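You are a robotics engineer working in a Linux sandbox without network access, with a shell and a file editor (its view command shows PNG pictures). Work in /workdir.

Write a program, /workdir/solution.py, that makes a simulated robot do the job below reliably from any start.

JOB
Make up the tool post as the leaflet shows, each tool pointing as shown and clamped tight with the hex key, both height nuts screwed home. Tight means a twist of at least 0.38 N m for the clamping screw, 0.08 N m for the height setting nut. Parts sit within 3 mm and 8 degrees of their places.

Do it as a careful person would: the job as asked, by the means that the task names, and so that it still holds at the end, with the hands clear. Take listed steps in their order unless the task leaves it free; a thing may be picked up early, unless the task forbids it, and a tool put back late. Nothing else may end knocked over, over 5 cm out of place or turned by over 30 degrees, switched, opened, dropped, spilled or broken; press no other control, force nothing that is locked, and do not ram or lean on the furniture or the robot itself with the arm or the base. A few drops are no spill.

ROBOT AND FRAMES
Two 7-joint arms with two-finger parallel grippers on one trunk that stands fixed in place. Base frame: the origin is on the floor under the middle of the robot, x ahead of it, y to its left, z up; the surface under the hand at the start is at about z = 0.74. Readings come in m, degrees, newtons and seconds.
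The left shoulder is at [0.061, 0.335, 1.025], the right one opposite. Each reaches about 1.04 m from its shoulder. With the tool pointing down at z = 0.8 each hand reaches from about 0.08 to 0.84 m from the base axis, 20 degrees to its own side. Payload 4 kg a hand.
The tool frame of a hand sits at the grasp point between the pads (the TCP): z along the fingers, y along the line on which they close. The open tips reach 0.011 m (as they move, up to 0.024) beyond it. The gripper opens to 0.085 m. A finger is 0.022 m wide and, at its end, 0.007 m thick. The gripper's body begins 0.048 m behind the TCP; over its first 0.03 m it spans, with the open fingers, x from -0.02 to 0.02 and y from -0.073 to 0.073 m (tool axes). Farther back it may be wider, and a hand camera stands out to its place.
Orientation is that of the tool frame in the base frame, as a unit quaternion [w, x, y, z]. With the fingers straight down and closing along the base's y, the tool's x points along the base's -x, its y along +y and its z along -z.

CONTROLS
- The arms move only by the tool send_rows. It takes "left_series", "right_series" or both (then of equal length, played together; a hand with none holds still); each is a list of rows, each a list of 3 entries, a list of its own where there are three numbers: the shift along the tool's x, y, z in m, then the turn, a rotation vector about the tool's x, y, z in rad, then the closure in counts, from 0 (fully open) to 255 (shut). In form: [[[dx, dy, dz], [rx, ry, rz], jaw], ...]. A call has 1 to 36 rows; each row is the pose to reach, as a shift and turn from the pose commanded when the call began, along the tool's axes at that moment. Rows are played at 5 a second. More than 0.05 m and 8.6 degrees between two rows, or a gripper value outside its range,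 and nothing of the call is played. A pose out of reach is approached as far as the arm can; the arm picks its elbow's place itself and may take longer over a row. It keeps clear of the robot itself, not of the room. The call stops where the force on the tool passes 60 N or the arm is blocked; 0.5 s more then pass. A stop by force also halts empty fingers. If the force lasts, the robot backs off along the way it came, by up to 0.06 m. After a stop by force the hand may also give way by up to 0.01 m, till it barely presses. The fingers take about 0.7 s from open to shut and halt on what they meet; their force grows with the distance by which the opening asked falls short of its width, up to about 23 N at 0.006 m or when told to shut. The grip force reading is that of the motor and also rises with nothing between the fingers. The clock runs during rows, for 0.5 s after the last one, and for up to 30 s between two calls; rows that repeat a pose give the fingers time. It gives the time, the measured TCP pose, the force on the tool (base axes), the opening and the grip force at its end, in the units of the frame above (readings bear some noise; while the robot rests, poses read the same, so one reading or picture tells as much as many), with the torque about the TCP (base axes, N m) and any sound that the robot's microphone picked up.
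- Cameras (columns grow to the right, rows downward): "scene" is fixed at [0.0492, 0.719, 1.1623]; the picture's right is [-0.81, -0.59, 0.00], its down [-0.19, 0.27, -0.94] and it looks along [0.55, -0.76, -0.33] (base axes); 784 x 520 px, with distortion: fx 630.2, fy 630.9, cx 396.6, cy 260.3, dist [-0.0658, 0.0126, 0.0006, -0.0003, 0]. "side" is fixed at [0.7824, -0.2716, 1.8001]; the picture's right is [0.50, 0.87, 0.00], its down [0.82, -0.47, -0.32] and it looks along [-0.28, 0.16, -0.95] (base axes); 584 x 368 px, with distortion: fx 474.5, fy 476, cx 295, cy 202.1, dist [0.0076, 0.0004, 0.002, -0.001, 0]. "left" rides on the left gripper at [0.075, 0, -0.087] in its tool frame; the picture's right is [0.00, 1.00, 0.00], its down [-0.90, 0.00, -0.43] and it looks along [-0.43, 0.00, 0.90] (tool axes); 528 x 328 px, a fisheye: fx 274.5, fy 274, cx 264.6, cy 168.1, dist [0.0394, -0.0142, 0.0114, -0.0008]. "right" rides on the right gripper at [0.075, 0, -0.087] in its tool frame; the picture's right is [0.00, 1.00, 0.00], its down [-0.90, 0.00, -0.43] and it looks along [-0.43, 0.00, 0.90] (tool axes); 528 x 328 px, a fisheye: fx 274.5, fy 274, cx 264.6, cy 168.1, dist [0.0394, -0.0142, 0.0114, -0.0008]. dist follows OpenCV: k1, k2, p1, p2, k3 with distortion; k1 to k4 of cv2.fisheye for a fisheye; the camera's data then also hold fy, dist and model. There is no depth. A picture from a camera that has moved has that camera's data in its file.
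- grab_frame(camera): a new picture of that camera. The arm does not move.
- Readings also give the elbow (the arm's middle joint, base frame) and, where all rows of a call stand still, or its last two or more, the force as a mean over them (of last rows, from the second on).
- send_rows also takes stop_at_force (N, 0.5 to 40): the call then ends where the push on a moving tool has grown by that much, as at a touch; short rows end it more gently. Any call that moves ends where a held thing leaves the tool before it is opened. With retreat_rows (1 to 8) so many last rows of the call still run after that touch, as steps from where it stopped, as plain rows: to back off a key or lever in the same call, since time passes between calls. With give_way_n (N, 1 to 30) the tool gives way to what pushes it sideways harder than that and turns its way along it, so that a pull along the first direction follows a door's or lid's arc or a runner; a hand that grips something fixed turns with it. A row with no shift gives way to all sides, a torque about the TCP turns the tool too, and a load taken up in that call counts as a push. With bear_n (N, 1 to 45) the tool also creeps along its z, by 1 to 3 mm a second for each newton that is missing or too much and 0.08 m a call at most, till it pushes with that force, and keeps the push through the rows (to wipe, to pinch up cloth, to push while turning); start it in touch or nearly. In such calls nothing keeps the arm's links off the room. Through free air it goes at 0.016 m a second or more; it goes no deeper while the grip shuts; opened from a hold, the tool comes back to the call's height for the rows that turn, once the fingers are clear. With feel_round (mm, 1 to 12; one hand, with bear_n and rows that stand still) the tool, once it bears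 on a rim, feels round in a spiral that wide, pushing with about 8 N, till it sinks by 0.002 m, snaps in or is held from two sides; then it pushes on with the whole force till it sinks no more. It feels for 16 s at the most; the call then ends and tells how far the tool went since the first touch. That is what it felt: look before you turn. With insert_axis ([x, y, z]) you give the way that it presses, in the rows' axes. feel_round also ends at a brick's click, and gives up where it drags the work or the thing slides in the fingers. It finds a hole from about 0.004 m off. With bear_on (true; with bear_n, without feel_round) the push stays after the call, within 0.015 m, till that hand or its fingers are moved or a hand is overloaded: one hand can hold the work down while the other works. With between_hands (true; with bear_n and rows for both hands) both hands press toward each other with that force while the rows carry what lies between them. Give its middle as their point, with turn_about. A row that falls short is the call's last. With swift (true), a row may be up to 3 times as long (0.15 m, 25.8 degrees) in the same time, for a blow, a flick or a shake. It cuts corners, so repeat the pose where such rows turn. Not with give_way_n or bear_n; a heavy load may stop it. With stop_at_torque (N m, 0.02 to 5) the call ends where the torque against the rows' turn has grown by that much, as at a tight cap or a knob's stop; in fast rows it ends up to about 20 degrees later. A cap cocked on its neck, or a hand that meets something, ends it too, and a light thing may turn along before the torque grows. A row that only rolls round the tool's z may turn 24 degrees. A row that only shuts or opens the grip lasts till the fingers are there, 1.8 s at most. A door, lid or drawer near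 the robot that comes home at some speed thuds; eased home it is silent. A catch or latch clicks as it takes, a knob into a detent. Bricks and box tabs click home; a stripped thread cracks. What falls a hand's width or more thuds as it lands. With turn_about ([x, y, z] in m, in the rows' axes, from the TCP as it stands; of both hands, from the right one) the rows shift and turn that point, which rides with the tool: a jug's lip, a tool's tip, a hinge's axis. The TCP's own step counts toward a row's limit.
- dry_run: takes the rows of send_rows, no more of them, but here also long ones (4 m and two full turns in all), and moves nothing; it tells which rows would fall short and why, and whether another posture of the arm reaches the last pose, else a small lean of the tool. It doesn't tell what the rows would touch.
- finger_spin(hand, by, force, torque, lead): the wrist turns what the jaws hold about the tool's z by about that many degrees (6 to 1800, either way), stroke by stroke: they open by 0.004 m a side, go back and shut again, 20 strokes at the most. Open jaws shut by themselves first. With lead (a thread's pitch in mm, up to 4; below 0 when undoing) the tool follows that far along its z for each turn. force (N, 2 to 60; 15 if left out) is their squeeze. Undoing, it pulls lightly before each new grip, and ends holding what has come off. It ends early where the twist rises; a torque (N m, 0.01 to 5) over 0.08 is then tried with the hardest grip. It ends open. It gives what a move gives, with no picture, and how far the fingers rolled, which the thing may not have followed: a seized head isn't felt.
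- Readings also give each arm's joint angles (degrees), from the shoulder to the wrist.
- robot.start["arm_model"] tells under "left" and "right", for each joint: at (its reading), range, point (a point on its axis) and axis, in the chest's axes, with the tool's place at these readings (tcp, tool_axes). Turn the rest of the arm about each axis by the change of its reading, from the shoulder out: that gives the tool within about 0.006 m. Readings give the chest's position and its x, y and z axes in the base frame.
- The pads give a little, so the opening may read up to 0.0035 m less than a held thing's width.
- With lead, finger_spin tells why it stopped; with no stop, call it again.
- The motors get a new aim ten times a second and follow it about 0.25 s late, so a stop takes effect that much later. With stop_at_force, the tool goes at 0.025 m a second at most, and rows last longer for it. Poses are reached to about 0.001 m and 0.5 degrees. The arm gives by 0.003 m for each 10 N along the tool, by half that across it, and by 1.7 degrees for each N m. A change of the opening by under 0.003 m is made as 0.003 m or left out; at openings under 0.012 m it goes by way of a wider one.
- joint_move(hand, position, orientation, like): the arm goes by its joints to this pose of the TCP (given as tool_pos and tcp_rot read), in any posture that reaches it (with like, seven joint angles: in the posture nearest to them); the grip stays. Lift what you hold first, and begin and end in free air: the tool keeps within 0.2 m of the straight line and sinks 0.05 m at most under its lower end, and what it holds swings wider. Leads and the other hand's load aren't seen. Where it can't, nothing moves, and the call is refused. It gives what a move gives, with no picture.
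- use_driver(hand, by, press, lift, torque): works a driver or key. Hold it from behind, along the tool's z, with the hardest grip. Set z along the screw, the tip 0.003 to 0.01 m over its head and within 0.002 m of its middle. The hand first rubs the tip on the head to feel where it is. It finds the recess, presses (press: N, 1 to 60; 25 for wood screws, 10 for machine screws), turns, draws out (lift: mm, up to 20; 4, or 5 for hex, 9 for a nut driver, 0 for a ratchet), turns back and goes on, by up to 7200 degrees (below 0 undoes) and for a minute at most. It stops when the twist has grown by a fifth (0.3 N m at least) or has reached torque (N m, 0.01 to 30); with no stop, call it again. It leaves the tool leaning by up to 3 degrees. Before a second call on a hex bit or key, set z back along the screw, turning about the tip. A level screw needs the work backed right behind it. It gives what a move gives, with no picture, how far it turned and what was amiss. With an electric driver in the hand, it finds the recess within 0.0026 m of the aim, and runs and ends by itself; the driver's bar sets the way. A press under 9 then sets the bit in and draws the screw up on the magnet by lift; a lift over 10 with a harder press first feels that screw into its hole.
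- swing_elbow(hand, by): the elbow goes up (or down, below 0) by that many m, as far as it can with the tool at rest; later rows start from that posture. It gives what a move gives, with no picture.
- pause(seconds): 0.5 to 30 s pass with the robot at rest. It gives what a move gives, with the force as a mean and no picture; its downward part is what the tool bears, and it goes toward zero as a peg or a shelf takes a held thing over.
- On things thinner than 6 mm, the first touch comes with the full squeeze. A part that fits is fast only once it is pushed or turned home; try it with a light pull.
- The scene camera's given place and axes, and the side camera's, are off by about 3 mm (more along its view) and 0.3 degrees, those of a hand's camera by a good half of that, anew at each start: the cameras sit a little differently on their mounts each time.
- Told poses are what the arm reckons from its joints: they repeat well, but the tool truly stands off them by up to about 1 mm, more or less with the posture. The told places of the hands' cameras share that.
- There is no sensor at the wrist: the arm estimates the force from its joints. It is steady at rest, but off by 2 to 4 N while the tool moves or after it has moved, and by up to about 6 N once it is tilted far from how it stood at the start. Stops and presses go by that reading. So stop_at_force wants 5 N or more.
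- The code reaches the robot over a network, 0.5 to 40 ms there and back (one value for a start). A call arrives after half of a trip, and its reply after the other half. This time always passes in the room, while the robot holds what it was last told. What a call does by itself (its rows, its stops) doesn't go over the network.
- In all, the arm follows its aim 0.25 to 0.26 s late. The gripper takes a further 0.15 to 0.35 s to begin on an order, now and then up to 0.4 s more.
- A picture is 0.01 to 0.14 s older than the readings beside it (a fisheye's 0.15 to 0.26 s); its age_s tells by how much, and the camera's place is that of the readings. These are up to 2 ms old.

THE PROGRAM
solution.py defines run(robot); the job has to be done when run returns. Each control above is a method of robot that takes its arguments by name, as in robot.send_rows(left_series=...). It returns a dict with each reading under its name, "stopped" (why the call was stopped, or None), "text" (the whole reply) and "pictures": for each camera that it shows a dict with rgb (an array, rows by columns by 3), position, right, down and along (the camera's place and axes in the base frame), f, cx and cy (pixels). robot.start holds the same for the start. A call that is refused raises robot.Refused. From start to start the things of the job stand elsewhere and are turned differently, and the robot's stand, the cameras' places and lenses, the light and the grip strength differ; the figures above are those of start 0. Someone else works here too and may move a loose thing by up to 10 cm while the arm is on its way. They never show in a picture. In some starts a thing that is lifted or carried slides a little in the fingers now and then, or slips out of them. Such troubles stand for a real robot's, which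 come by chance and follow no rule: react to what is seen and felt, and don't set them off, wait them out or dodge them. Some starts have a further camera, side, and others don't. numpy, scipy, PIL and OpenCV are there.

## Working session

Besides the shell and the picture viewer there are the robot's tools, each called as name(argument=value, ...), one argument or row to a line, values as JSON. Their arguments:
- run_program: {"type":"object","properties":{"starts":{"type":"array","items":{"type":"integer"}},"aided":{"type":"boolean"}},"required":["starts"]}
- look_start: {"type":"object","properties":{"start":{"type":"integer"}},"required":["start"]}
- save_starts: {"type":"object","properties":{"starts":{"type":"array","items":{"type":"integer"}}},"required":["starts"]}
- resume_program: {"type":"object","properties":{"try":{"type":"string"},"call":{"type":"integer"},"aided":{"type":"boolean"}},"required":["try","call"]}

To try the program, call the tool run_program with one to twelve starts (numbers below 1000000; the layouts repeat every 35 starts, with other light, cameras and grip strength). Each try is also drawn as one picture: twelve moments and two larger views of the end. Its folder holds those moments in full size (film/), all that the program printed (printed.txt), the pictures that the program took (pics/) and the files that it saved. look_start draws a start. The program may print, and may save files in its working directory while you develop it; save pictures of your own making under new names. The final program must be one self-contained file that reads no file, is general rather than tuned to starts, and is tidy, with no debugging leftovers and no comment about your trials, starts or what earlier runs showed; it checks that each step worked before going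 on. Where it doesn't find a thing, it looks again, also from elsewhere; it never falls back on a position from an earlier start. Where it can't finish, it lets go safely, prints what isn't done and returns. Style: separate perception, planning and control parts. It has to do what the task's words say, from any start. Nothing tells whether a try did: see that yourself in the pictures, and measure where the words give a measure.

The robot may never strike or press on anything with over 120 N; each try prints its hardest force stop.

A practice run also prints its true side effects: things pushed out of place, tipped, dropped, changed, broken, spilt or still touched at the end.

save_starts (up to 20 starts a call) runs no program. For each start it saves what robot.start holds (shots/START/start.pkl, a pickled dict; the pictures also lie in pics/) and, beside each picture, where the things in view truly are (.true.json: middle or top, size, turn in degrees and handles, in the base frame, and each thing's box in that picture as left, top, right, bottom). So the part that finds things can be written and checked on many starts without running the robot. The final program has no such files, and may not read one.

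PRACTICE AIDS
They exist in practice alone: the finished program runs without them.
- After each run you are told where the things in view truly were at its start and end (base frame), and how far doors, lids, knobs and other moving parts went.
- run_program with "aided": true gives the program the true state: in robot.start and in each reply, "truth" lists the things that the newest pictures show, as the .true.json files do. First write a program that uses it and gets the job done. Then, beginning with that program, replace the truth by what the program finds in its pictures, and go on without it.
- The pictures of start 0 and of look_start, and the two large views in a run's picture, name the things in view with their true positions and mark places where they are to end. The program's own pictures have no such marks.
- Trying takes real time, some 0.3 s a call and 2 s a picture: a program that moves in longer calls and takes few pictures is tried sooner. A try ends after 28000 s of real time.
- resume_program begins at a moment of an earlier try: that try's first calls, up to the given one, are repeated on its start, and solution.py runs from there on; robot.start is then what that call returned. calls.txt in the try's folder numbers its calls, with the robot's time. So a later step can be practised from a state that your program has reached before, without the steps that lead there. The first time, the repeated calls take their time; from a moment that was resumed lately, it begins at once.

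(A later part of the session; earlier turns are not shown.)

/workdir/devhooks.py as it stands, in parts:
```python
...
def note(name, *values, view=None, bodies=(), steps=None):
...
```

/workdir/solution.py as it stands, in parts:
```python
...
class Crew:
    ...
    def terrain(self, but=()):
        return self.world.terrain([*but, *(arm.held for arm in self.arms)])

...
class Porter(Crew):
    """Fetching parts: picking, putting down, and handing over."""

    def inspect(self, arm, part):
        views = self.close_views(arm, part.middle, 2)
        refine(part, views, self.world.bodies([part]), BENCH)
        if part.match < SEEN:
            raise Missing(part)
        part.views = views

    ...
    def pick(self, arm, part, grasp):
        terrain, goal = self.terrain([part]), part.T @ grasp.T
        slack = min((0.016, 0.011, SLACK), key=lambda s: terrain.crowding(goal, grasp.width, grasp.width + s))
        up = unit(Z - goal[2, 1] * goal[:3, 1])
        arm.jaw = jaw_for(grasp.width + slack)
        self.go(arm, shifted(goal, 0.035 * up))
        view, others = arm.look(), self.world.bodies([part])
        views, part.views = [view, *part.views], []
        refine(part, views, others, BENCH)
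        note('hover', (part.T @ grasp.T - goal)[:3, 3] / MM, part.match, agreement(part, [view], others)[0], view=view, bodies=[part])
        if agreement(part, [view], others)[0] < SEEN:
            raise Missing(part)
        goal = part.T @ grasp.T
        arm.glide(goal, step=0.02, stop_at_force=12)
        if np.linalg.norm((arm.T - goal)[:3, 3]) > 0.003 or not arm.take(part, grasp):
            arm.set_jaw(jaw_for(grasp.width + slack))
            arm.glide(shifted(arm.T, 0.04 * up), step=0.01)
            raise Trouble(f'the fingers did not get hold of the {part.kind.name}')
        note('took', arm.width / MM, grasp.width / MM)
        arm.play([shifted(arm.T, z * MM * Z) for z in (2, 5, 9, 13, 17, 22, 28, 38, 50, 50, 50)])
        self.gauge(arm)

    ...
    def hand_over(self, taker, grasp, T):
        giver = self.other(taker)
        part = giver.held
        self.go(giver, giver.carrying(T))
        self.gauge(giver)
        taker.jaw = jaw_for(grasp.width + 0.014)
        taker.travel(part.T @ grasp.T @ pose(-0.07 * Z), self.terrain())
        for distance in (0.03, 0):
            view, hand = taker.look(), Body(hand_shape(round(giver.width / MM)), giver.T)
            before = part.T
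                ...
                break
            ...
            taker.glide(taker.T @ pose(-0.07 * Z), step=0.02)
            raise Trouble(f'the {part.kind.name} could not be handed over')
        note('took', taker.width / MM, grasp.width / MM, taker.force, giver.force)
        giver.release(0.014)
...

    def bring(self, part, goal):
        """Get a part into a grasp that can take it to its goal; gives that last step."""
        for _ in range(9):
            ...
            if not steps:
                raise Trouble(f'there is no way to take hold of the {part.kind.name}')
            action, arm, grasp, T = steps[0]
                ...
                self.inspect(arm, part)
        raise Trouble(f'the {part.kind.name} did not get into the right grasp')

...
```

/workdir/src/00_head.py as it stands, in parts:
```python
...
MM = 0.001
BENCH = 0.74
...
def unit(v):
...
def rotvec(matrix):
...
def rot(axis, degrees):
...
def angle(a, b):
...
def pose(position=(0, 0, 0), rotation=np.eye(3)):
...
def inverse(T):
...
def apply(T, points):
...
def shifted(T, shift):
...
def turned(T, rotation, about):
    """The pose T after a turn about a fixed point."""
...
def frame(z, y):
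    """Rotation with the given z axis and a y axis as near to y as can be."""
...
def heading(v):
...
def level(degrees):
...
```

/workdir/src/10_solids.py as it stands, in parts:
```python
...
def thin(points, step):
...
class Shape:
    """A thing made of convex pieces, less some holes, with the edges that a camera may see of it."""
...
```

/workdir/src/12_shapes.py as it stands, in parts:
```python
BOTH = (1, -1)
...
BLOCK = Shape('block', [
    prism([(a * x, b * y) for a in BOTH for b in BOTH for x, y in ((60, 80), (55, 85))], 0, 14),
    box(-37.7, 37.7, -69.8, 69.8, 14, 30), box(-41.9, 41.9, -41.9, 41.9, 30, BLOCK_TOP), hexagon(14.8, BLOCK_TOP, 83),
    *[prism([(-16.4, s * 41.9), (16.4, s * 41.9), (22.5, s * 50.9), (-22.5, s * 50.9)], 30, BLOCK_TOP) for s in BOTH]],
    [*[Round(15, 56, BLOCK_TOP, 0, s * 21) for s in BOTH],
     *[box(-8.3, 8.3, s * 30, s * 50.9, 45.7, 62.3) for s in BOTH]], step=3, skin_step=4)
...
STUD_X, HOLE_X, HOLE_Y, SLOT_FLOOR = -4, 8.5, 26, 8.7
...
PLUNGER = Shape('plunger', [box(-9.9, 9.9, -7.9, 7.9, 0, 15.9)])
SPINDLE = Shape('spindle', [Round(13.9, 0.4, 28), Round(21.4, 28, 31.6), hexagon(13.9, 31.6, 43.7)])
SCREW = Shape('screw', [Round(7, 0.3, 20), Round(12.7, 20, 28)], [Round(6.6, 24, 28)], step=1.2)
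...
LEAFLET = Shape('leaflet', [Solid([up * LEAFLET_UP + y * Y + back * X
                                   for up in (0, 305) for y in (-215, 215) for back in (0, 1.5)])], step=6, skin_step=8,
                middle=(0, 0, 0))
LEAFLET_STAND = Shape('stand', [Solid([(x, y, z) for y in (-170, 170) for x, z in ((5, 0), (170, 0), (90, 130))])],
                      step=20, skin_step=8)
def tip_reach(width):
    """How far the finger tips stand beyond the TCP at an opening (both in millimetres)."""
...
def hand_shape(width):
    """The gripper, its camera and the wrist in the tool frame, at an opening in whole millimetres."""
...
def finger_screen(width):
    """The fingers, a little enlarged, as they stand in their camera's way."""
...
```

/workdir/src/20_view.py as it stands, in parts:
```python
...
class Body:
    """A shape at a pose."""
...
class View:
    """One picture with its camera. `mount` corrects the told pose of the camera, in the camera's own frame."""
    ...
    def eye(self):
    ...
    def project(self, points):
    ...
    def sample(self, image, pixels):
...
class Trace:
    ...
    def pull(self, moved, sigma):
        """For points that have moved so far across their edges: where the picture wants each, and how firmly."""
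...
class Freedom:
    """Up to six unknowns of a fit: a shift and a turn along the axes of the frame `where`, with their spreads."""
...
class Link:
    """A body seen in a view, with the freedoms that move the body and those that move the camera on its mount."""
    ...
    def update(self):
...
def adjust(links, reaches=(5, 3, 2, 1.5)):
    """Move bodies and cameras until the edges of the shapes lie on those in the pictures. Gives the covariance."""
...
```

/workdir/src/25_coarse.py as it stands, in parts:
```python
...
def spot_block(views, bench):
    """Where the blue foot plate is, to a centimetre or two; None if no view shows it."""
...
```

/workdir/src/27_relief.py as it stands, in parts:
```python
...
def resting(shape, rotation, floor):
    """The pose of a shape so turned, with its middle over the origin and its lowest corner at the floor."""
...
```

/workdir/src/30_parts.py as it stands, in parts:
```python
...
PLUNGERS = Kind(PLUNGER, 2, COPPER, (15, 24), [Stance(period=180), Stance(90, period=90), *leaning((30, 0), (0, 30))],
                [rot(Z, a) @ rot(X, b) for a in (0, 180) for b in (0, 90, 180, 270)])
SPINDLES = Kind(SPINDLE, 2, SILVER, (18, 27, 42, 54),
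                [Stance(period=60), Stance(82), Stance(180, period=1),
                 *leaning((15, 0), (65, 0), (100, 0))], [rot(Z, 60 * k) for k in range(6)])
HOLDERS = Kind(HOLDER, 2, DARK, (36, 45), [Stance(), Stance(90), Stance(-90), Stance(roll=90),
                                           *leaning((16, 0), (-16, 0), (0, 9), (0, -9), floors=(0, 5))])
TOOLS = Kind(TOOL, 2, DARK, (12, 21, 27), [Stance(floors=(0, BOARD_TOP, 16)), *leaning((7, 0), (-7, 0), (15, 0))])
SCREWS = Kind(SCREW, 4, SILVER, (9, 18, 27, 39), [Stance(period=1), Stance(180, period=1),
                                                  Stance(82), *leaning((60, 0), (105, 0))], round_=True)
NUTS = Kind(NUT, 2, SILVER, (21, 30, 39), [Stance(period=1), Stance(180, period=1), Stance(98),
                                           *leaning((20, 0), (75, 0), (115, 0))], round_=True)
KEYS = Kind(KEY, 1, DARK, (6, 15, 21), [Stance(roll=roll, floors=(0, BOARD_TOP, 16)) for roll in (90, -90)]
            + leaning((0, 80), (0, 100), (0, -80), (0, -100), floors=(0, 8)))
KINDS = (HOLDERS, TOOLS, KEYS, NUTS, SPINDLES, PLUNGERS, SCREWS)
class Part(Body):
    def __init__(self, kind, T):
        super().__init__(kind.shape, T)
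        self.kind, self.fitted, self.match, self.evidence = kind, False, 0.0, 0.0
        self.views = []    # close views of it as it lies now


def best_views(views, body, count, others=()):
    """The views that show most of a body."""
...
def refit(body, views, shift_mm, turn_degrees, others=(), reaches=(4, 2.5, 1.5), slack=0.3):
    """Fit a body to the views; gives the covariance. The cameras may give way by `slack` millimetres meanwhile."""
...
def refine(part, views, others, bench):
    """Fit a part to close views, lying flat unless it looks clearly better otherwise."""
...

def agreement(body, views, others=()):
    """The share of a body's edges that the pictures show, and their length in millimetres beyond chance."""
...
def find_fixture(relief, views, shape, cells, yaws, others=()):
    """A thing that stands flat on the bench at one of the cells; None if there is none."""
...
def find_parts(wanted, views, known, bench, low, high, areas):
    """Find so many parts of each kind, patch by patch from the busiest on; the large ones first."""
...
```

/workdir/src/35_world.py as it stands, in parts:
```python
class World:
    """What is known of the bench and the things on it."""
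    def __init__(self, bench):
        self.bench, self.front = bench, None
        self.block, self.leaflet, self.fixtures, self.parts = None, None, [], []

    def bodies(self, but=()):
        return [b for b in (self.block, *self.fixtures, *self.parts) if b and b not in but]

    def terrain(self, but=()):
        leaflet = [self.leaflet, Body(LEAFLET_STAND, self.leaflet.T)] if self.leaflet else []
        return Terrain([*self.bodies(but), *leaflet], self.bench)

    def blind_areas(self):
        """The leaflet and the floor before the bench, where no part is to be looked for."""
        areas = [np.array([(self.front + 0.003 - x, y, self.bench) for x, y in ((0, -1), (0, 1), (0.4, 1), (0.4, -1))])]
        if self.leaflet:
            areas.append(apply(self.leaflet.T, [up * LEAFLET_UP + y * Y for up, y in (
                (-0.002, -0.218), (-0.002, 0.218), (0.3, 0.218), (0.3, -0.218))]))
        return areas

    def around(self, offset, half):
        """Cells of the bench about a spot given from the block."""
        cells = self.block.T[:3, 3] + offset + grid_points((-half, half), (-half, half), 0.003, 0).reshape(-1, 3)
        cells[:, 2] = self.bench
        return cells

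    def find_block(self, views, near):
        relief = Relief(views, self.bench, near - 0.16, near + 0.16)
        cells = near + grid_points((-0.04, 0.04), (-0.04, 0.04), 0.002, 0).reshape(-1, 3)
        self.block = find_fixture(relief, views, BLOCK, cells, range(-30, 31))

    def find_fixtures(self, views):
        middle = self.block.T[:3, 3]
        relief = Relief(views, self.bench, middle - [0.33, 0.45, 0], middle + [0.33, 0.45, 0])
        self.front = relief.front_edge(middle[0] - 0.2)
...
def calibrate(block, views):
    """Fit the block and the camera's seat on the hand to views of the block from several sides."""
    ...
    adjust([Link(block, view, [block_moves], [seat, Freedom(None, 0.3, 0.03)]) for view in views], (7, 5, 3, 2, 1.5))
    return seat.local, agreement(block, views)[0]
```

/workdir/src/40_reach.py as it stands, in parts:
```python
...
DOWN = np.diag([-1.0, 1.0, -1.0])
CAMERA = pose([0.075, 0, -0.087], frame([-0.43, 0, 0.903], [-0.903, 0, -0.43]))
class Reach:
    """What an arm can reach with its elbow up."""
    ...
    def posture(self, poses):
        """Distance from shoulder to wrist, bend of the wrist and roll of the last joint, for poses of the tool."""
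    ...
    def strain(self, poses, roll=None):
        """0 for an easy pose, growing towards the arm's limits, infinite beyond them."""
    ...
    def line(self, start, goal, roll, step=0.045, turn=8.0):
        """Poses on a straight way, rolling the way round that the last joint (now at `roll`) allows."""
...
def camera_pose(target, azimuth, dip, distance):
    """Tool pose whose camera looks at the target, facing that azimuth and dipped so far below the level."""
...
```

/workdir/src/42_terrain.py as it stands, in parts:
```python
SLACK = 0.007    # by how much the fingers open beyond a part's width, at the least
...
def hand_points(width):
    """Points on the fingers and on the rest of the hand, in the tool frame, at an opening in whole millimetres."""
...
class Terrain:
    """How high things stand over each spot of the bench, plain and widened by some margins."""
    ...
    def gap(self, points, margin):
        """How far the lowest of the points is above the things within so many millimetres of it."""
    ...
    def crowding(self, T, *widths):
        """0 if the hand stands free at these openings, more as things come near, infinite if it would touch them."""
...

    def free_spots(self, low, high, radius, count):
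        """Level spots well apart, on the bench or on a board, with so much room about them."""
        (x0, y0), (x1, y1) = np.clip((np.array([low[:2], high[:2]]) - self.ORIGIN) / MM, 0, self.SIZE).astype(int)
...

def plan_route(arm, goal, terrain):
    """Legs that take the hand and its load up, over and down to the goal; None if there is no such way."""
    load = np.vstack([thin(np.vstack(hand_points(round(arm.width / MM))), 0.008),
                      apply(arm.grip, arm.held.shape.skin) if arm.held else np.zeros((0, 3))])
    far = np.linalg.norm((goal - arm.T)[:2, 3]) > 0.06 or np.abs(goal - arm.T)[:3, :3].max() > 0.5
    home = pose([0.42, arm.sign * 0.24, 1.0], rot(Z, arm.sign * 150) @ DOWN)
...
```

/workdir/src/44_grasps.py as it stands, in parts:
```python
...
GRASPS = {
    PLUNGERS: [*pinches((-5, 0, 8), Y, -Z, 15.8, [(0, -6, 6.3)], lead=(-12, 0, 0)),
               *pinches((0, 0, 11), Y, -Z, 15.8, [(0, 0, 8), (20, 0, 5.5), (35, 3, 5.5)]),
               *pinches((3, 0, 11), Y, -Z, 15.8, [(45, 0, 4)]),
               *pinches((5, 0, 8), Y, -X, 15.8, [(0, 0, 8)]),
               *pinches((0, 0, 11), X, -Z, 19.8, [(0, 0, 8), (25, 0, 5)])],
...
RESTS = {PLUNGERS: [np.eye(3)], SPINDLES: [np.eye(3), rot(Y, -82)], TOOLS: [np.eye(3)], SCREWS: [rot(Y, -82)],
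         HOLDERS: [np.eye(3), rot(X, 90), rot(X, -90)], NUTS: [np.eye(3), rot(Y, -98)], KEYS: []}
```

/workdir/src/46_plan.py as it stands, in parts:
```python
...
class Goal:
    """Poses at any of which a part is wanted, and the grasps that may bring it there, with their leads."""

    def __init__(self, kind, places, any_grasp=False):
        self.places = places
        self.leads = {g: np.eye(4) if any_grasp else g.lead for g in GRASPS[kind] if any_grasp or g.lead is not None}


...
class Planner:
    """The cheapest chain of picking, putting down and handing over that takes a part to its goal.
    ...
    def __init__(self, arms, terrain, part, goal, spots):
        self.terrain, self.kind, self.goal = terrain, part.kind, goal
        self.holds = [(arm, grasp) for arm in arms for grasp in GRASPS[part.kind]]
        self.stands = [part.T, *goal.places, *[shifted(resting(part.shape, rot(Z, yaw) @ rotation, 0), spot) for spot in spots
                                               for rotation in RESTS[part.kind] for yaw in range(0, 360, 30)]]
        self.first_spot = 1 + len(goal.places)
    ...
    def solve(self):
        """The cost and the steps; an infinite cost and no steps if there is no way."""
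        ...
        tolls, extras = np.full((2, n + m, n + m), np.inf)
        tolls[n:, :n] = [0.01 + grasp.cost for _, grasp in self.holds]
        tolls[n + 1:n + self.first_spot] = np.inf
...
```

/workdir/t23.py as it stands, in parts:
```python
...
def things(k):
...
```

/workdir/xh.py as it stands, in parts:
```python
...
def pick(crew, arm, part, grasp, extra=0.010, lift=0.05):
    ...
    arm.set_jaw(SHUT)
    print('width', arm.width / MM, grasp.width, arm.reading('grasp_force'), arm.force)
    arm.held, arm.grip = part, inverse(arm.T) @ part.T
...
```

```bash
cd /workdir; cat > src/60_arm.py <<'E'
# ======================================================================================================
# Control
# ======================================================================================================

SHUT = 255


class Trouble(Exception):
    """A step did not go as planned; it may be tried again after a new look."""


class Missing(Trouble):
    """A part is not where it was last seen, or has left the fingers."""

    def __init__(self, part):
        super().__init__(f'a {part.kind.name} is not where it should be')
        self.part = part


def jaw_for(width):
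    return int(np.clip(round((0.0853 - width) / 0.000335), 0, SHUT))


class Arm:
    """One arm with its gripper and camera. Every move starts from the measured pose."""

    def __init__(self, robot, side, readings):
        self.robot, self.side, self.readings = robot, side, readings
        self.sign = 1 if side == 'left' else -1
        self.reach = Reach(robot.start['arm_model'][side], np.array(robot.start['chest position']))
        self.mount = np.eye(4)
        self.jaw = jaw_for(self.width)
        self.held = None          # the part in the fingers
        self.grasp = None         # the way it is held
        self.grip = None          # its pose in the tool frame
        self.first_grip = None    # that pose as the fingers shut, or after the last slide

    def reading(self, name):
        return self.readings[f'{self.side}_{name}']

    @property
    def T(self):
        w, x, y, z = self.reading('tcp_rot')
        return pose(self.reading('tool_pos'), Rotation.from_quat([x, y, z, w]).as_matrix())

    @property
    def width(self):
        return self.reading('width')

    @property
    def force(self):
        return np.array(self.reading('force'))

    @property
    def roll(self):
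        return self.reach.roll_sign * self.reading('joint angles')[6]

    def distance(self, T):
        return np.linalg.norm((self.T - T)[:3, 3])

    def carrying(self, T):
        """The pose of the tool that puts the held part at T."""
        return T @ inverse(self.grip)

    def call(self, control, **arguments):
        try:
            reply = getattr(self.robot, control)(**arguments)
        except self.robot.Refused as refusal:
            raise Trouble(f'{control} was refused: {refusal}') from None
        self.readings.update(reply)
        if self.held:
            self.held.T = self.T @ self.grip
            if self.width < 0.4 * self.grasp.width or 'left the tool' in (reply['stopped'] or ''):
                part, self.held = self.held, None
                raise Missing(part)
        return reply

    def rows(self, poses):
        back = inverse(self.T)
        return [[(back @ T)[:3, 3].tolist(), rotvec((back @ T)[:3, :3]).tolist(), self.jaw] for T in poses]

    def play(self, poses, **options):
        """Run through the poses; tells why the arm was stopped, if it was."""
        for first in range(0, len(poses), 36):
            if first and self.distance(poses[first - 1]) > 0.004:
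                return 'the arm fell short'
            stopped = self.call('send_rows', **{f'{self.side}_series': self.rows(poses[first:first + 36])}, **options)['stopped']
            if stopped:
                return stopped
        return None

    def glide(self, goal, step=0.045, turn=7.5, rest=0, **options):
        return self.play(self.reach.line(self.T, goal, self.roll, step, turn)[0] + [goal] * rest, **options)

    def move(self, shift, step=0.01, **options):
        return self.glide(shifted(self.T, shift), step, **options)

    def push(self, goal, force, step=0.004):
        """Move on to a pose until something firm resists; gives the distance that is left."""
        left = np.inf
        for _ in range(4):
            stopped = self.glide(goal, step, 2, stop_at_force=force)
            before, left = left, self.distance(goal)
            if not stopped or left > before - MM:
                break
        return left

    def travel(self, goal, terrain):
        """Go to a pose by a free way, and come to rest there."""
        route = plan_route(self, goal, terrain)
        if route is None:
            raise Trouble('there is no free way for the hand')
        for stop in route:
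            if (np.abs(stop - self.T).max() > 0.002 or stop is goal) and self.glide(stop, rest=2 * (stop is goal)):
                raise Trouble('the hand met something on its way')
        if self.distance(goal) > 0.004 or np.abs(self.T - goal)[:3, :3].max() > 0.04:
            raise Trouble('the hand did not get to its place')

    def set_jaw(self, jaw):
        self.jaw = jaw
        self.call('send_rows', **{f'{self.side}_series': [[[0, 0, 0], [0, 0, 0], jaw]]})

    def take(self, part, grasp):
        """Shut the fingers on a part; tells whether they have met something of its width."""
        self.set_jaw(SHUT)
        if -0.0035 < self.width - grasp.width < 0.0028:
            self.held, self.grasp = part, grasp
            self.grip = self.first_grip = inverse(self.T) @ part.T
        return self.held is part

    def release(self, slack=SLACK):
        self.held = None
        self.set_jaw(jaw_for(self.width + slack))

    def twirl(self, degrees, **options):
        """Turn what is between the fingers, stroke by stroke; tells why that stopped, if it did."""
        self.held = None
        stopped = self.call('finger_spin', hand=self.side, by=degrees, **options)['stopped']
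        self.jaw = jaw_for(self.width)
        return stopped

    def view(self, picture):
        view = View(picture, self.mount, [Body(finger_screen(round(self.width / MM)), self.T)])
        view.arm = self
        return view

    def look(self):
        return self.view(self.robot.grab_frame(camera=self.side)['pictures'][self.side])
E
cat > src/70_crew.py <<'E'


SEEN = 0.42    # a picture shows at least this share of the edges of a thing that is there


class Scout:
    """Both arms and what they know: moving about freely, and looking for things."""

    def __init__(self, robot):
        readings = dict(robot.start)
        self.robot, self.arms = robot, [Arm(robot, side, readings) for side in ('left', 'right')]
        self.world = World(BENCH)

    def other(self, arm):
        return self.arms[arm is self.arms[0]]

    def arm_near(self, point):
        return self.arms[bool(point[1] < 0)]

    def terrain(self, but=()):
        return self.world.terrain([*but, *(arm.held for arm in self.arms)])

    def park(self, arm):
        stand = pose([0.33, arm.sign * 0.45, 1.03], rot(Z, arm.sign * 130) @ DOWN)
        if np.abs(arm.T - stand).max() > 0.02:
            arm.travel(stand, self.terrain())

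    def go(self, arm, goal):
        """Bring one hand to a pose, with the other out of its way."""
        self.park(self.other(arm))
        arm.travel(goal, self.terrain())

    def view_from(self, arm, choices):
        """A picture from the easiest of some poses, given with their costs; None if none is within reach."""
        terrain = self.terrain()
        costs = arm.reach.strain([T for T, _ in choices]) + [cost for _, cost in choices]
        for k in np.argsort(costs)[:np.isfinite(costs).sum()]:
            T = choices[k][0]
            if terrain.gap(apply(T, load_of(arm)), 12) > 0.015 and plan_route(arm, T, terrain):
                self.go(arm, T)
                return arm.look()
        return None

    def close_views(self, arm, target, count, distance=0.17, facing=None):
        """Pictures of one spot from places well apart; with `facing`, from that side of it."""
        poses = [(camera_pose(target, azimuth, dip, distance), abs(dip - 68) / 60)
                 for azimuth in range(0, 360, 20) for dip in (45, 55, 65, 75, 90, 105, 120)]
        if facing is not None:
            poses = [(T, cost + 6 * max(0.0, 0.6 + (T @ CAMERA)[:3, 2] @ facing)) for T, cost in poses]
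        views = []
        for _ in range(count):
            turns = abs(arm.reach.posture([T for T, _ in poses])[2] - arm.roll) / 400
            repeats = [sum(3 * max(0, 1 - np.linalg.norm((T @ CAMERA)[:3, 3] - view.eye) / 0.09) for view in views)
                       for T, _ in poses]
            view = self.view_from(arm, [(T, cost + turn + repeat) for (T, cost), turn, repeat in zip(poses, turns, repeats)])
            views += [view] if view else []
        return views

    def overhead_views(self, arm, spots, height):
        views = [self.view_from(arm, [(camera_pose([x, y, BENCH], azimuth, dip, height), abs(dip - 90) / 30 + (azimuth != 180))
                                      for azimuth in (180, 90, 270, 0) for dip in (60, 75, 90, 100, 110, 120)])
                 for x, y in spots]
        return [view for view in views if view]

    def sweep(self, arm, middle, height=0.28):
        """Pictures from above of the arm's half of the bench."""
        ys = [middle[1] + arm.sign * (0.065 + 0.13 * k) for k in range(4)]
        return self.overhead_views(arm, [(middle[0] - 0.15 + 0.03 * (-1) ** k, y) for k, y in enumerate(ys[::-1])]
                                   + [(middle[0] + 0.05 - 0.03 * (-1) ** k, y) for k, y in enumerate(ys)], height)

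    def survey(self):
        """Find the block, the cameras' true seats, the fixtures and the loose parts."""
        world = self.world = World(BENCH)
        pictures = [View(picture) for picture in self.robot.start['pictures'].values()]
        middle = spot_block(pictures, BENCH)
        if middle is None:
            middle = spot_block([view for arm in self.arms for view in self.overhead_views(
                arm, [(x, arm.sign * 0.1) for x in (0.5, 0.62)], 0.42)], BENCH)
        if middle is None:
            raise Trouble('the block is not to be seen')
        middle += 0.012 * X
        world.block, world.leaflet = Body(BLOCK, pose(middle)), Body(LEAFLET, pose(middle + 0.1 * X))
        views, rounds = [], []
        for arm in self.arms:
            arm.mount = np.eye(4)
            views += self.sweep(arm, middle)
            rounds.append([self.view_from(arm, [
                (camera_pose(middle + 0.06 * Z, azimuth + aside, dip, 0.2), abs(aside) / 100 + abs(dip - 70) / 100)
                for dip in (65, 75, 85, 95, 105) for aside in (0, -20, 20)]) for azimuth in (70, 140, 220, 290)])
        if not world.find_block(views, middle):
            raise Trouble('the block is not to be seen')
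        for arm, round_ in zip(self.arms, rounds):
            own = [view for view in views if view.arm is arm]
            arm.mount = calibrate(world.block, [view for view in round_ if view] + best_views(own, world.block, 2))
            for view in own:
                view.T = view.told @ arm.mount
        world.home = world.block.T
        world.find_fixtures(views)
        world.parts = world.find_parts(world.lacking(), views, *world.bounds())
        note('survey', {k.name: n for k, n in world.lacking().items() if n}, len(world.fixtures), world.block.T[:3, 3] / MM)

    def search_near(self, kind, point, radius):
        """Look for a part about a point of the bench; tells whether one was found."""
        spots = [point + radius / 2 * level(a) for a in (45, 135, 225, 315)]
        views = self.overhead_views(self.arm_near(point), [spot[:2] for spot in spots], 0.16 + radius / 2)
        views += self.close_views(self.arm_near(point), np.r_[point[:2], BENCH], 2, 0.16 + radius / 2)
        found = self.world.find_parts({kind: 1}, views, point - radius, point + radius)
        self.world.parts += found
        note('search near', kind.name, point, [(p.middle, p.match) for p in found])
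        return bool(found)

    def search_all(self, shift):
        """Look over the whole bench again, from places shifted so far, for the parts that are lacking."""
        world = self.world
        views = [view for arm in self.arms for view in self.sweep(arm, world.home[:3, 3] + shift, 0.23)]
        world.parts = [part for part in world.parts if part.seat or any(arm.held is part for arm in self.arms)
                       or agreement(part, best_views(views, part, 4, world.bodies([part])), world.bodies([part]))[0] > 0.3]
        found = world.find_parts(world.lacking(), views, *world.bounds())
        world.parts += found
        note('search all', [(p.kind.name, p.middle, p.match) for p in found], {k.name: n for k, n in world.lacking().items() if n})

    def inspect(self, arm, part):
        views = self.close_views(arm, part.middle, 2)
        before = part.middle
        refine(part, views, self.world.bodies([part]), BENCH)
        note('inspect', part.kind.name, (part.middle - before) / MM, part.match, view=views[0], bodies=[part])
        if part.match < SEEN:
            raise Missing(part)
        part.views = views

    def sight(self, view):
        """Take the block's place afresh from a picture by the hand that is to work on it."""
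        before = self.world.block.T
        found = self.world.track_block(view)
        note('block', (self.world.block.T - before)[:3, 3] / MM, self.world.block.match, view=view, bodies=[self.world.block, *self.world.parts])
        if not found:
            self.find_block_again(self.world.block.T[:3, 3])
            raise Trouble('the block was not where it had been')

    def find_block_again(self, point):
        arm = self.arm_near(point)
        views = self.overhead_views(arm, [(point + [x, y, 0])[:2] for x in (-0.09, 0) for y in (-0.06, 0.06)], 0.3)
        point = spot_block(views, BENCH)
        if point is None or not self.world.find_block(views, point):
            raise Trouble('the block is not to be seen')
E
python3 - <<'E'
p='src/35_world.py'; s=open(p).read()
s=s.replace('''        self.block, self.leaflet, self.fixtures, self.parts = None, None, [], []
''','''        self.block, self.leaflet, self.fixtures, self.parts = None, None, [], []
        self.home = None    # where the block stood at first

    def lacking(self):
        return {kind: kind.count - sum(part.kind is kind for part in self.parts) for kind in KINDS}

    def bounds(self):
        """The corners of the part of the bench that belongs to the job."""
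        return self.home[:3, 3] - [0.3, 0.55, 0], self.home[:3, 3] + [0.26, 0.55, 0]

    def move_block(self, T):
        for part in self.parts:
            if part.seat:
                part.T = T @ inverse(self.block.T) @ part.T
        self.block.T = T

    def track_block(self, view):
        """Follow small moves of the block; tells whether the picture shows it."""
        block = Body(BLOCK, self.block.T)
        refit(block, [view], (2, 2, 0.01), (0.01, 0.01, 1), self.parts, (6, 4, 2.5, 1.5), slack=0.2)
        self.block.match = block.match
        if block.match > 0.45:
            self.move_block(block.T)
        return block.match > 0.45
''')
s=s.replace('''        self.block = find_fixture(relief, views, BLOCK, cells, range(-30, 31))
''','''        block = find_fixture(relief, views, BLOCK, cells, range(-30, 31))
        if block:
            self.move_block(block.T)
        return block is not None
''')
s=s.replace("    return seat.local, agreement(block, views)[0]","    return seat.local")
open(p,'w').write(s)
p='src/30_parts.py'; s=open(p).read()
s=s.replace("self.kind, self.fitted, self.match, self.evidence = kind, False, 0.0, 0.0\n        self.views = []    # close views of it as it lies now\n",
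"self.kind, self.match, self.evidence = kind, 0.0, 0.0\n        self.seat = None    # where on the block it has been fitted\n        self.views = []     # close views of it as it lies now\n        self.failures = collections.Counter()    # of the grasps that were tried on it\n")
s=s.replace('''def agreement(body''','''def gauge_grip(part, tool, grasp, grip, view, others):
    """Fit a held part to the picture of its own hand, from a guess of its pose in the tool frame."""
    fit = Part(part.kind, tool @ grip)
    moves = Freedom(pose(apply(fit.T, grasp.point), tool[:3, :3]), (0.8, 0.7, 0.5), (1.2, 3, 1.2))
    adjust([Link(fit, view, [moves], (), others)], (5, 3, 2, 1.5))
    fit.match = agreement(fit, [view], others)[0]
    return fit


def slid_grips(tool, grasp, grip):
    """Guesses of a grip after the part has slid down between the pads, or swung about them."""
    down = unit(-tool[2, :3] * [1, 0, 1])
    return [shifted(turned(grip, rot(Y, turn), apply(grip, grasp.point)), drop * MM * down)
            for drop in (-3, 0, 3, 6, 9) for turn in (0, -8, 8, -18, 18) if drop or turn]


def agreement(body''')
open(p,'w').write(s)
p='src/42_terrain.py'; s=open(p).read()
s=s.replace('''def plan_route(arm, goal, terrain):
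    """Legs that take the hand and its load up, over and down to the goal; None if there is no such way."""
    load = np.vstack([thin(np.vstack(hand_points(round(arm.width / MM))), 0.008),
                      apply(arm.grip, arm.held.shape.skin) if arm.held else np.zeros((0, 3))])
''','''def load_of(arm):
    """Points on the hand and on what it holds, in the tool frame."""
    return np.vstack([thin(np.vstack(hand_points(round(arm.width / MM))), 0.008),
                      apply(arm.grip, arm.held.shape.skin) if arm.held else np.zeros((0, 3))])


def plan_route(arm, goal, terrain):
    """Legs that take the hand and its load up, over and down to the goal; None if there is no such way."""
    load = load_of(arm)
''')
s=s.replace('''    def free_spots(self, low, high, radius, count):
        """Level spots well apart, on the bench or on a board, with so much room about them."""''','''    def free_spots(self, low, high, radius, count):
        """Level spots well apart, on the bench or on a board, with at least so much room about them."""''')
open(p,'w').write(s)
p='src/46_plan.py'; s=open(p).read()
s=s.replace('''    def __init__(self, kind, places, any_grasp=False):
        self.places = places
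        self.leads = {g: np.eye(4) if any_grasp else g.lead for g in GRASPS[kind] if any_grasp or g.lead is not None}
''','''    def __init__(self, places, leads):
        self.places, self.leads = places, leads


def fitting_leads(kind):
    return {grasp: grasp.lead for grasp in GRASPS[kind] if grasp.lead is not None}


def resting_leads(kind):
    return dict.fromkeys(GRASPS[kind], np.eye(4))


def resting_places(kind, spots):
    return [shifted(resting(kind.shape, rot(Z, yaw) @ rotation, 0), spot)
            for spot in spots for rotation in RESTS[kind] for yaw in range(0, 360, 30)]
''')
s=s.replace('''*[shifted(resting(part.shape, rot(Z, yaw) @ rotation, 0), spot) for spot in spots
                                               for rotation in RESTS[part.kind] for yaw in range(0, 360, 30)]]''','''*resting_places(part.kind, spots)]''')
s=s.replace("self.terrain, self.kind, self.goal = terrain, part.kind, goal","self.terrain, self.kind, self.goal, self.failures = terrain, part.kind, goal, part.failures")
s=s.replace("tolls[n:, :n] = [0.01 + grasp.cost for _, grasp in self.holds]","tolls[n:, :n] = [0.01 + grasp.cost + 3 * self.failures[grasp] for _, grasp in self.holds]")
open(p,'w').write(s)
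E
cat > src/72_handling.py <<'E'


class Porter(Scout):
    """Fetching parts: picking, putting down, and handing over."""

    def gauge(self, arm, view=None):
        """Measure how the part sits in the fingers, and notice if it has slid."""
        part, view = arm.held, view or arm.look()
        others = self.world.bodies([part])
        best = gauge_grip(part, arm.T, arm.grasp, arm.first_grip, view, others)
        if best.match < 0.55:
            slid = max((gauge_grip(part, arm.T, arm.grasp, grip, view, others)
                        for grip in slid_grips(arm.T, arm.grasp, arm.first_grip)), key=lambda fit: fit.match)
            if slid.match > best.match + 0.1:
                best, arm.first_grip = slid, inverse(arm.T) @ slid.T
        change = inverse(arm.T) @ best.T @ inverse(arm.grip)
        note('gauge', (apply(change, apply(arm.grip, part.shape.middle)) - apply(arm.grip, part.shape.middle)) / MM, np.degrees(rotvec(change[:3, :3])), best.match, view=view, bodies=[best])
        part.T, part.match, arm.grip = best.T, best.match, inverse(arm.T) @ best.T

    def pick(self, arm, part, grasp):
        terrain, goal = self.terrain([part]), part.T @ grasp.T
        slack = min((0.016, 0.011, SLACK), key=lambda s: terrain.crowding(goal, grasp.width, grasp.width + s))
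        up = unit(Z - goal[2, 1] * goal[:3, 1])
        arm.jaw = jaw_for(grasp.width + slack)
        part.failures[grasp] += 1
        self.go(arm, shifted(goal, 0.035 * up))
        view, others = arm.look(), self.world.bodies([part])
        views, part.views = [view, *part.views], []
        refine(part, views, others, BENCH)
        note('hover', (part.T @ grasp.T - goal)[:3, 3] / MM, part.match, agreement(part, [view], others)[0], view=view, bodies=[part])
        if agreement(part, [view], others)[0] < 0.85 * SEEN:
            raise Missing(part)
        if arm.push(part.T @ grasp.T, 12, step=0.02) > 0.002 or not arm.take(part, grasp):
            arm.set_jaw(jaw_for(grasp.width + slack))
            arm.move(0.04 * up)
            raise Trouble(f'the fingers did not get hold of the {part.kind.name}')
        note('took', arm.width / MM, grasp.width / MM, arm.reading('grasp_force'))
        arm.play([shifted(arm.T, z * MM * Z) for z in (2, 5, 9, 13, 17, 22, 28, 38, 50, 50, 50)])
        self.gauge(arm)
        part.failures[grasp] -= 1

    def put_down(self, arm, T):
        self.go(arm, arm.carrying(shifted(T, 0.025 * Z)))
        self.gauge(arm)
        arm.glide(arm.carrying(shifted(T, 0.006 * Z)), step=0.01)
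        arm.push(arm.carrying(shifted(T, -0.5 * MM * Z)), 6, step=0.002)
        arm.held.T = T
        arm.release()
        arm.play([shifted(arm.T, z * MM * Z) for z in (4, 10, 20, 40)])

    def hand_over(self, taker, grasp, T):
        giver = self.other(taker)
        part = giver.held
        self.go(giver, giver.carrying(T))
        self.gauge(giver)
        hand, goal = Body(hand_shape(round(giver.width / MM)), giver.T), part.T @ grasp.T
        aside = unit(np.cross(np.cross(goal[:3, 2], giver.T[:3, 2]), goal[:3, 2]))
        taker.jaw = jaw_for(grasp.width + 0.014)
        taker.travel(shifted(goal @ pose(-0.06 * Z), 0.045 * aside), self.terrain())
        views = [taker.look()]
        refit(part, views, 1.5, 1.5, [hand], (7, 5, 3, 1.5))
        taker.glide(part.T @ grasp.T @ pose(-0.045 * Z), step=0.02, rest=2)
        views.append(taker.look())
        refit(part, views, 1.5, 1.5, [hand], (4, 2.5, 1.5), slack=0.2)
        note('meet', (part.T @ grasp.T - goal)[:3, 3] / MM, part.match, view=views[0], bodies=[part, hand])
        if part.match < SEEN or taker.push(part.T @ grasp.T, 12, step=0.02) > 0.002 or not taker.take(part, grasp):
            taker.set_jaw(jaw_for(grasp.width + 0.014))
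            taker.glide(taker.T @ pose(-0.07 * Z), step=0.02)
            raise Trouble(f'the {part.kind.name} could not be handed over')
        note('took', taker.width / MM, grasp.width / MM, taker.force, giver.force)
        giver.release(0.014)
        giver.glide(giver.T @ pose(-0.07 * Z), step=0.02)
        self.gauge(taker)

    def free_spots(self, part, keep_clear=()):
        world = self.world
        terrain = Terrain([*world.obstacles([part]), *keep_clear], BENCH)
        middle = world.home[:3, 3]
        return terrain.free_spots([world.front, middle[1] - 0.48], middle + [0.1, 0.48, 0], FOOTPRINTS[part.kind], 10)

    def bring(self, part, goal):
        """Get a part into a grasp that can take it to its goal; gives that last step."""
        for _ in range(10):
            cost, steps = Planner(self.arms, self.terrain([part]), part, goal, self.free_spots(part)).solve()
            note('plan', part.kind.name, cost, steps=steps)
            if not steps:
                raise Trouble(f'there is no way to take hold of the {part.kind.name}')
            action, arm, grasp, T = steps[0]
            if action == 'place':
                return steps[0]
            if action == 'pass':
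                self.hand_over(arm, grasp, T)
            elif action == 'put':
                self.put_down(arm, T)
            elif part.views:
                part.T = T
                self.pick(arm, part, grasp)
            else:
                self.inspect(arm, part)
        raise Trouble(f'the {part.kind.name} did not get into the right grasp')

    def lay_aside(self, part, keep_clear=()):
        places = resting_places(part.kind, self.free_spots(part, keep_clear))
        step = self.bring(part, Goal(places, resting_leads(part.kind)))
        self.put_down(step.arm, step.T)

    def upright(self, arm, tips, width, yaws=range(0, 360, 15), but=()):
        """The easiest pose that has the fingers straight down with their tips at a point."""
        poses = [pose(tips + tip_reach(width / MM) * MM * Z, rot(Z, yaw) @ DOWN) for yaw in yaws]
        terrain = self.terrain(but)
        costs = arm.reach.strain(poses) + abs(arm.reach.posture(poses)[2] - arm.roll) / 400
        return poses[np.argmin(costs + [min(terrain.crowding(T, width), 9) for T in poses])]

    def feel_height(self, arm, top, force=8):
        """Press the shut fingers on a spot; tells by how much it stands higher than it should."""
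        goal = self.upright(arm, top + 0.014 * Z, 0)
        self.go(arm, goal)
        arm.set_jaw(SHUT)
        arm.push(shifted(goal, -0.019 * Z), force, step=0.003)
        error = arm.T[2, 3] - goal[2, 3] + 0.014
        note('height', error / MM, arm.force)
        arm.glide(goal, step=0.01)
        return error
E
python3 - <<'E'
p='/workdir/src/35_world.py'; s=open(p).read()
s=s.replace('''    def terrain(self, but=()):
        leaflet = [self.leaflet, Body(LEAFLET_STAND, self.leaflet.T)] if self.leaflet else []
        return Terrain([*self.bodies(but), *leaflet], self.bench)
''','''    def obstacles(self, but=()):
        return self.bodies(but) + ([self.leaflet, Body(LEAFLET_STAND, self.leaflet.T)] if self.leaflet else [])
''')
open(p,'w').write(s)
p='/workdir/src/70_crew.py'; s=open(p).read()
s=s.replace("return self.world.terrain([*but, *(arm.held for arm in self.arms)])","return Terrain(self.world.obstacles([*but, *(arm.held for arm in self.arms)]), BENCH)")
open(p,'w').write(s)
p='/workdir/src/44_grasps.py'; s=open(p).read()
s=s.rstrip('\n')+'''

# The free room that each needs about its middle for that.
FOOTPRINTS = {PLUNGERS: 0.025, SPINDLES: 0.032, TOOLS: 0.058, SCREWS: 0.03, HOLDERS: 0.052, NUTS: 0.03, KEYS: 0.06}
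'''
open(p,'w').write(s)
E
cat > src/80_fitting.py <<'E'


# ======================================================================================================
# The job
# ======================================================================================================

class Seat:
    """The place of a part in the block's frame, as the leaflet shows it; a turn by `period` degrees leaves it the same."""

    def __init__(self, kind, side, position, yaw=0, period=360):
        self.kind, self.side = kind, side
        self.poses = [pose(np.array(position) * MM, rot(Z, yaw + more)) for more in range(0, 360, period)]
        self.T = self.poses[0]
        row = '' if kind is not SCREWS else 'far ' if position[0] > 0 else 'near '
        self.name = f'the {row}{"left" if side > 0 else "right"} {kind.name}'


SEATS = [*[Seat(PLUNGERS, side, (0, side * 41, 46), -90 * side) for side in BOTH],
         *[Seat(SPINDLES, side, (0, side * 21, 48), 30, 60) for side in BOTH],
         *[Seat(HOLDERS, side, (0, side * 60, 30.3), 90 * side) for side in BOTH],
         *[Seat(TOOLS, side, (side * 8, side * 67.3, 39), 90 - 90 * side) for side in BOTH],
         *[Seat(SCREWS, side, (x, side * 68.5, 52), 0, 30) for side in BOTH for x in (26, -26)],
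         *[Seat(NUTS, side, (0, side * 56, 76.5), 0, 30) for side in BOTH]]

SCREW_SINK, NUT_SINK, THREAD = 0.0075, 0.0073, 1.25    # how far each runs down its thread; the pitch in millimetres


class Fitter(Porter):
    """Putting each kind of part in its seat."""

    def place(self, seat):
        return self.world.block.T @ seat.T

    def fetch(self, seat, leads=None, height=0.0):
        """Get hold of a part for a seat; gives the arm, and the pose in the block's frame that the part is to take."""
        loose = [part for part in self.world.parts if part.kind is seat.kind and not part.seat]
        if not loose:
            raise Missing(Part(seat.kind, np.full((4, 4), np.nan)))
        part = min(loose, key=lambda p: np.linalg.norm(p.middle - self.place(seat)[:3, 3] - seat.side * 0.2 * Y)
                   - any(arm.held is p for arm in self.arms))
        block = self.world.block.T
        step = self.bring(part, Goal([shifted(block @ T, height * Z) for T in seat.poses], leads or fitting_leads(seat.kind)))
        return step.arm, shifted(inverse(block) @ step.T, -height * Z)

    def line_up(self, arm, T):
        """Bring the held part to a pose in the block's frame, and take a last look at both."""
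        self.go(arm, arm.carrying(self.world.block.T @ T))
        view = arm.look()
        self.sight(view)
        self.gauge(arm, view)

    def insert(self, arm, T, out, mouth, depth, spiral, play=0.0015):
        """Slide the held part towards the pose T, against the direction `out` (both in the block's frame).

        It meets its hole at the distance `mouth` from there, and has to get to the distance `depth`.
        """
        self.line_up(arm, shifted(T, (mouth + 0.009) * out))
        place, out = self.world.block.T @ T, self.world.block.T[:3, :3] @ out
        start = arm.carrying(shifted(place, (mouth + 0.003) * out))
        arm.glide(start, step=0.005, rest=2)

        def short():
            note('insert', (inverse(self.world.block.T) @ arm.held.T)[:3, 3] / MM, arm.force)
            return (arm.held.T - place)[:3, 3] @ out - depth

        arm.move(-short() * out, step=0.003, stop_at_force=7)
        for _ in range(2):
            if short() > play:
                arm.play([arm.T] * 10, bear_n=8, feel_round=spiral, insert_axis=(-out @ arm.T[:3, :3]).tolist())
            if short() > play:
                arm.push(shifted(arm.T, -short() * out), 10)
        if short() > play:
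            arm.move((mouth + 0.009 - depth - short()) * out, step=0.004)
            raise Trouble(f'the {arm.held.kind.name} did not go in')

    def let_go(self, arm, seat, T, slack=SLACK):
        part = arm.held
        arm.release(slack)
        part.seat, part.T = seat, self.world.block.T @ T
        return part

    def examine(self, arm, part, shift_mm, facing=None):
        """Look at a fitted part; gives the view, and the part's shift from its seat in the block's frame."""
        views = self.close_views(arm, part.middle, 1, 0.16, facing)
        if not views:
            raise Trouble(f'the {part.kind.name} cannot be looked at')
        self.sight(views[0])
        refit(part, views, shift_mm, 1, self.world.bodies([part]), (6, 4, 2.5, 1.5), slack=0.1)
        error = (inverse(self.world.block.T) @ part.T - part.seat.T)[:3, 3]
        note('examine', error / MM, part.match, view=views[0], bodies=[part, *self.world.bodies([part])])
        return views[0], error

    def fitted(self, seat):
        return next((part for part in self.world.parts if part.seat is seat), None)

    def fit_plunger(self, seat):
        out = seat.side * Y
        if not self.fitted(seat):
            arm, T = self.fetch(seat)
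            self.insert(arm, T, out, 0.02, 0.012, 3, play=0.002)
            self.let_go(arm, seat, T)
            arm.move(self.world.block.T[:3, :3] @ out * 0.022)
        self.press_flush(self.fitted(seat))

    def press_flush(self, plunger):
        """Push a plunger home with the side of the shut fingers, and see that it fills its hole."""
        block, side = self.world.block.T, plunger.seat.side
        out, face = side * block[:3, 1], apply(block, np.array([0, side * 50.9, 48]) * MM)
        arm = self.arm_near(face)
        goal = self.upright(arm, face + 0.032 * out, 0, [heading(out), heading(-out)])
        self.go(arm, goal)
        arm.set_jaw(SHUT)
        proud = arm.push(shifted(goal, -0.023 * out), 8) - 0.002
        note('flush', proud / MM, arm.force)
        arm.glide(goal, step=0.01)
        plunger.T = self.place(plunger.seat)
        view, _ = self.examine(arm, plunger, 0.3, out)
        warmth = view.sample(view.tint, view.project(apply(plunger.T, PLUNGER_FACE))[None])[0, :, 1].mean()
        note('warmth', warmth)
        if warmth < 0.25:
            raise Missing(plunger)
        if proud > 0.0015:
            raise Trouble('the plunger stands proud')

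    def fit_spindle(self, seat):
        if not self.fitted(seat):
            arm, T = self.fetch(seat)
            self.insert(arm, T, Z, 0.0276, arm.grasp.lead[2, 3], 3, play=0.002)
            on_flats = arm.width < 0.0145
            self.let_go(arm, seat, T)
            arm.move(0.03 * Z)
        else:
            arm, on_flats = self.arm_near(self.place(seat)[:3, 3]), False
        spindle = self.fitted(seat)
        self.examine(arm, spindle, 1)
        if spindle.match < 0.3:
            raise Missing(spindle)
        if not on_flats:
            self.square_up(spindle)

    def square_up(self, spindle):
        """Feel for the flats of a spindle's head, and turn them as the leaflet shows."""
        place = self.place(spindle.seat)
        arm = self.arm_near(place[:3, 3])
        arm.jaw = jaw_for(0.021)
        square = self.upright(arm, apply(place, 0.037 * Z), 0.021, [heading(place[:3, 0]) + a for a in range(0, 360, 60)], [spindle])
        self.go(arm, shifted(square, 0.02 * Z))
        arm.push(square, 10)
        for turn in (0, 16, -16, 30, 8, -8, 23, -23):
            arm.glide(turned(square, rot(Z, turn), square[:3, 3]))
            arm.set_jaw(SHUT)
            on_flats = 0.012 < arm.width < 0.0146
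            note('square', turn, arm.width / MM)
            if on_flats:
                arm.glide(square, turn=4, rest=2)
            arm.set_jaw(jaw_for(0.021))
            if on_flats:
                break
        arm.move(0.02 * Z)
        if not on_flats:
            raise Trouble('the spindle could not be turned square')

    def fit_holder(self, seat):
        if not self.fitted(seat):
            arm, T = self.fetch(seat)
            self.insert(arm, T, Z, 0.0457, 0.006, 3, play=0.003)
            self.let_go(arm, seat, T, 0.01)
            arm.move(0.02 * Z)
        stud = apply(self.place(seat), np.array([STUD_X, 0, 55]) * MM)
        height = self.feel_height(self.arm_near(stud), stud, 12)
        if height < -0.003:
            raise Missing(self.fitted(seat))
        if height > 0.002:
            raise Trouble('the holder has not slid home')

    def fit_tool(self, seat):
        if not self.fitted(seat):
            self.slot_tool(seat)
        tool = self.fitted(seat)
        arm = self.arm_near(tool.middle)
        for _ in range(3):
            self.nudge_tool(arm, tool)
            _, error = self.examine(arm, tool, (3, 1.5, 0.3), -self.world.block.T[:3, 0])
            if tool.match < 0.3:
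                raise Missing(tool)
            if np.linalg.norm(error) < 0.002:
                return
        raise Trouble('the tool does not lie in its place')

    def slot_tool(self, seat):
        """Swing a tool sideways into its slot, held by the end that faces the robot; that end goes in first."""
        end = -seat.side
        arm, T = self.fetch(seat, {g: lead for g, lead in fitting_leads(TOOLS).items() if g.point[0] * end > 0})
        lead = arm.grasp.lead
        pivot = (0.042 * end - 0.008 - lead[0, 3]) * X

        def aside(out, yaw, rise=0.0):
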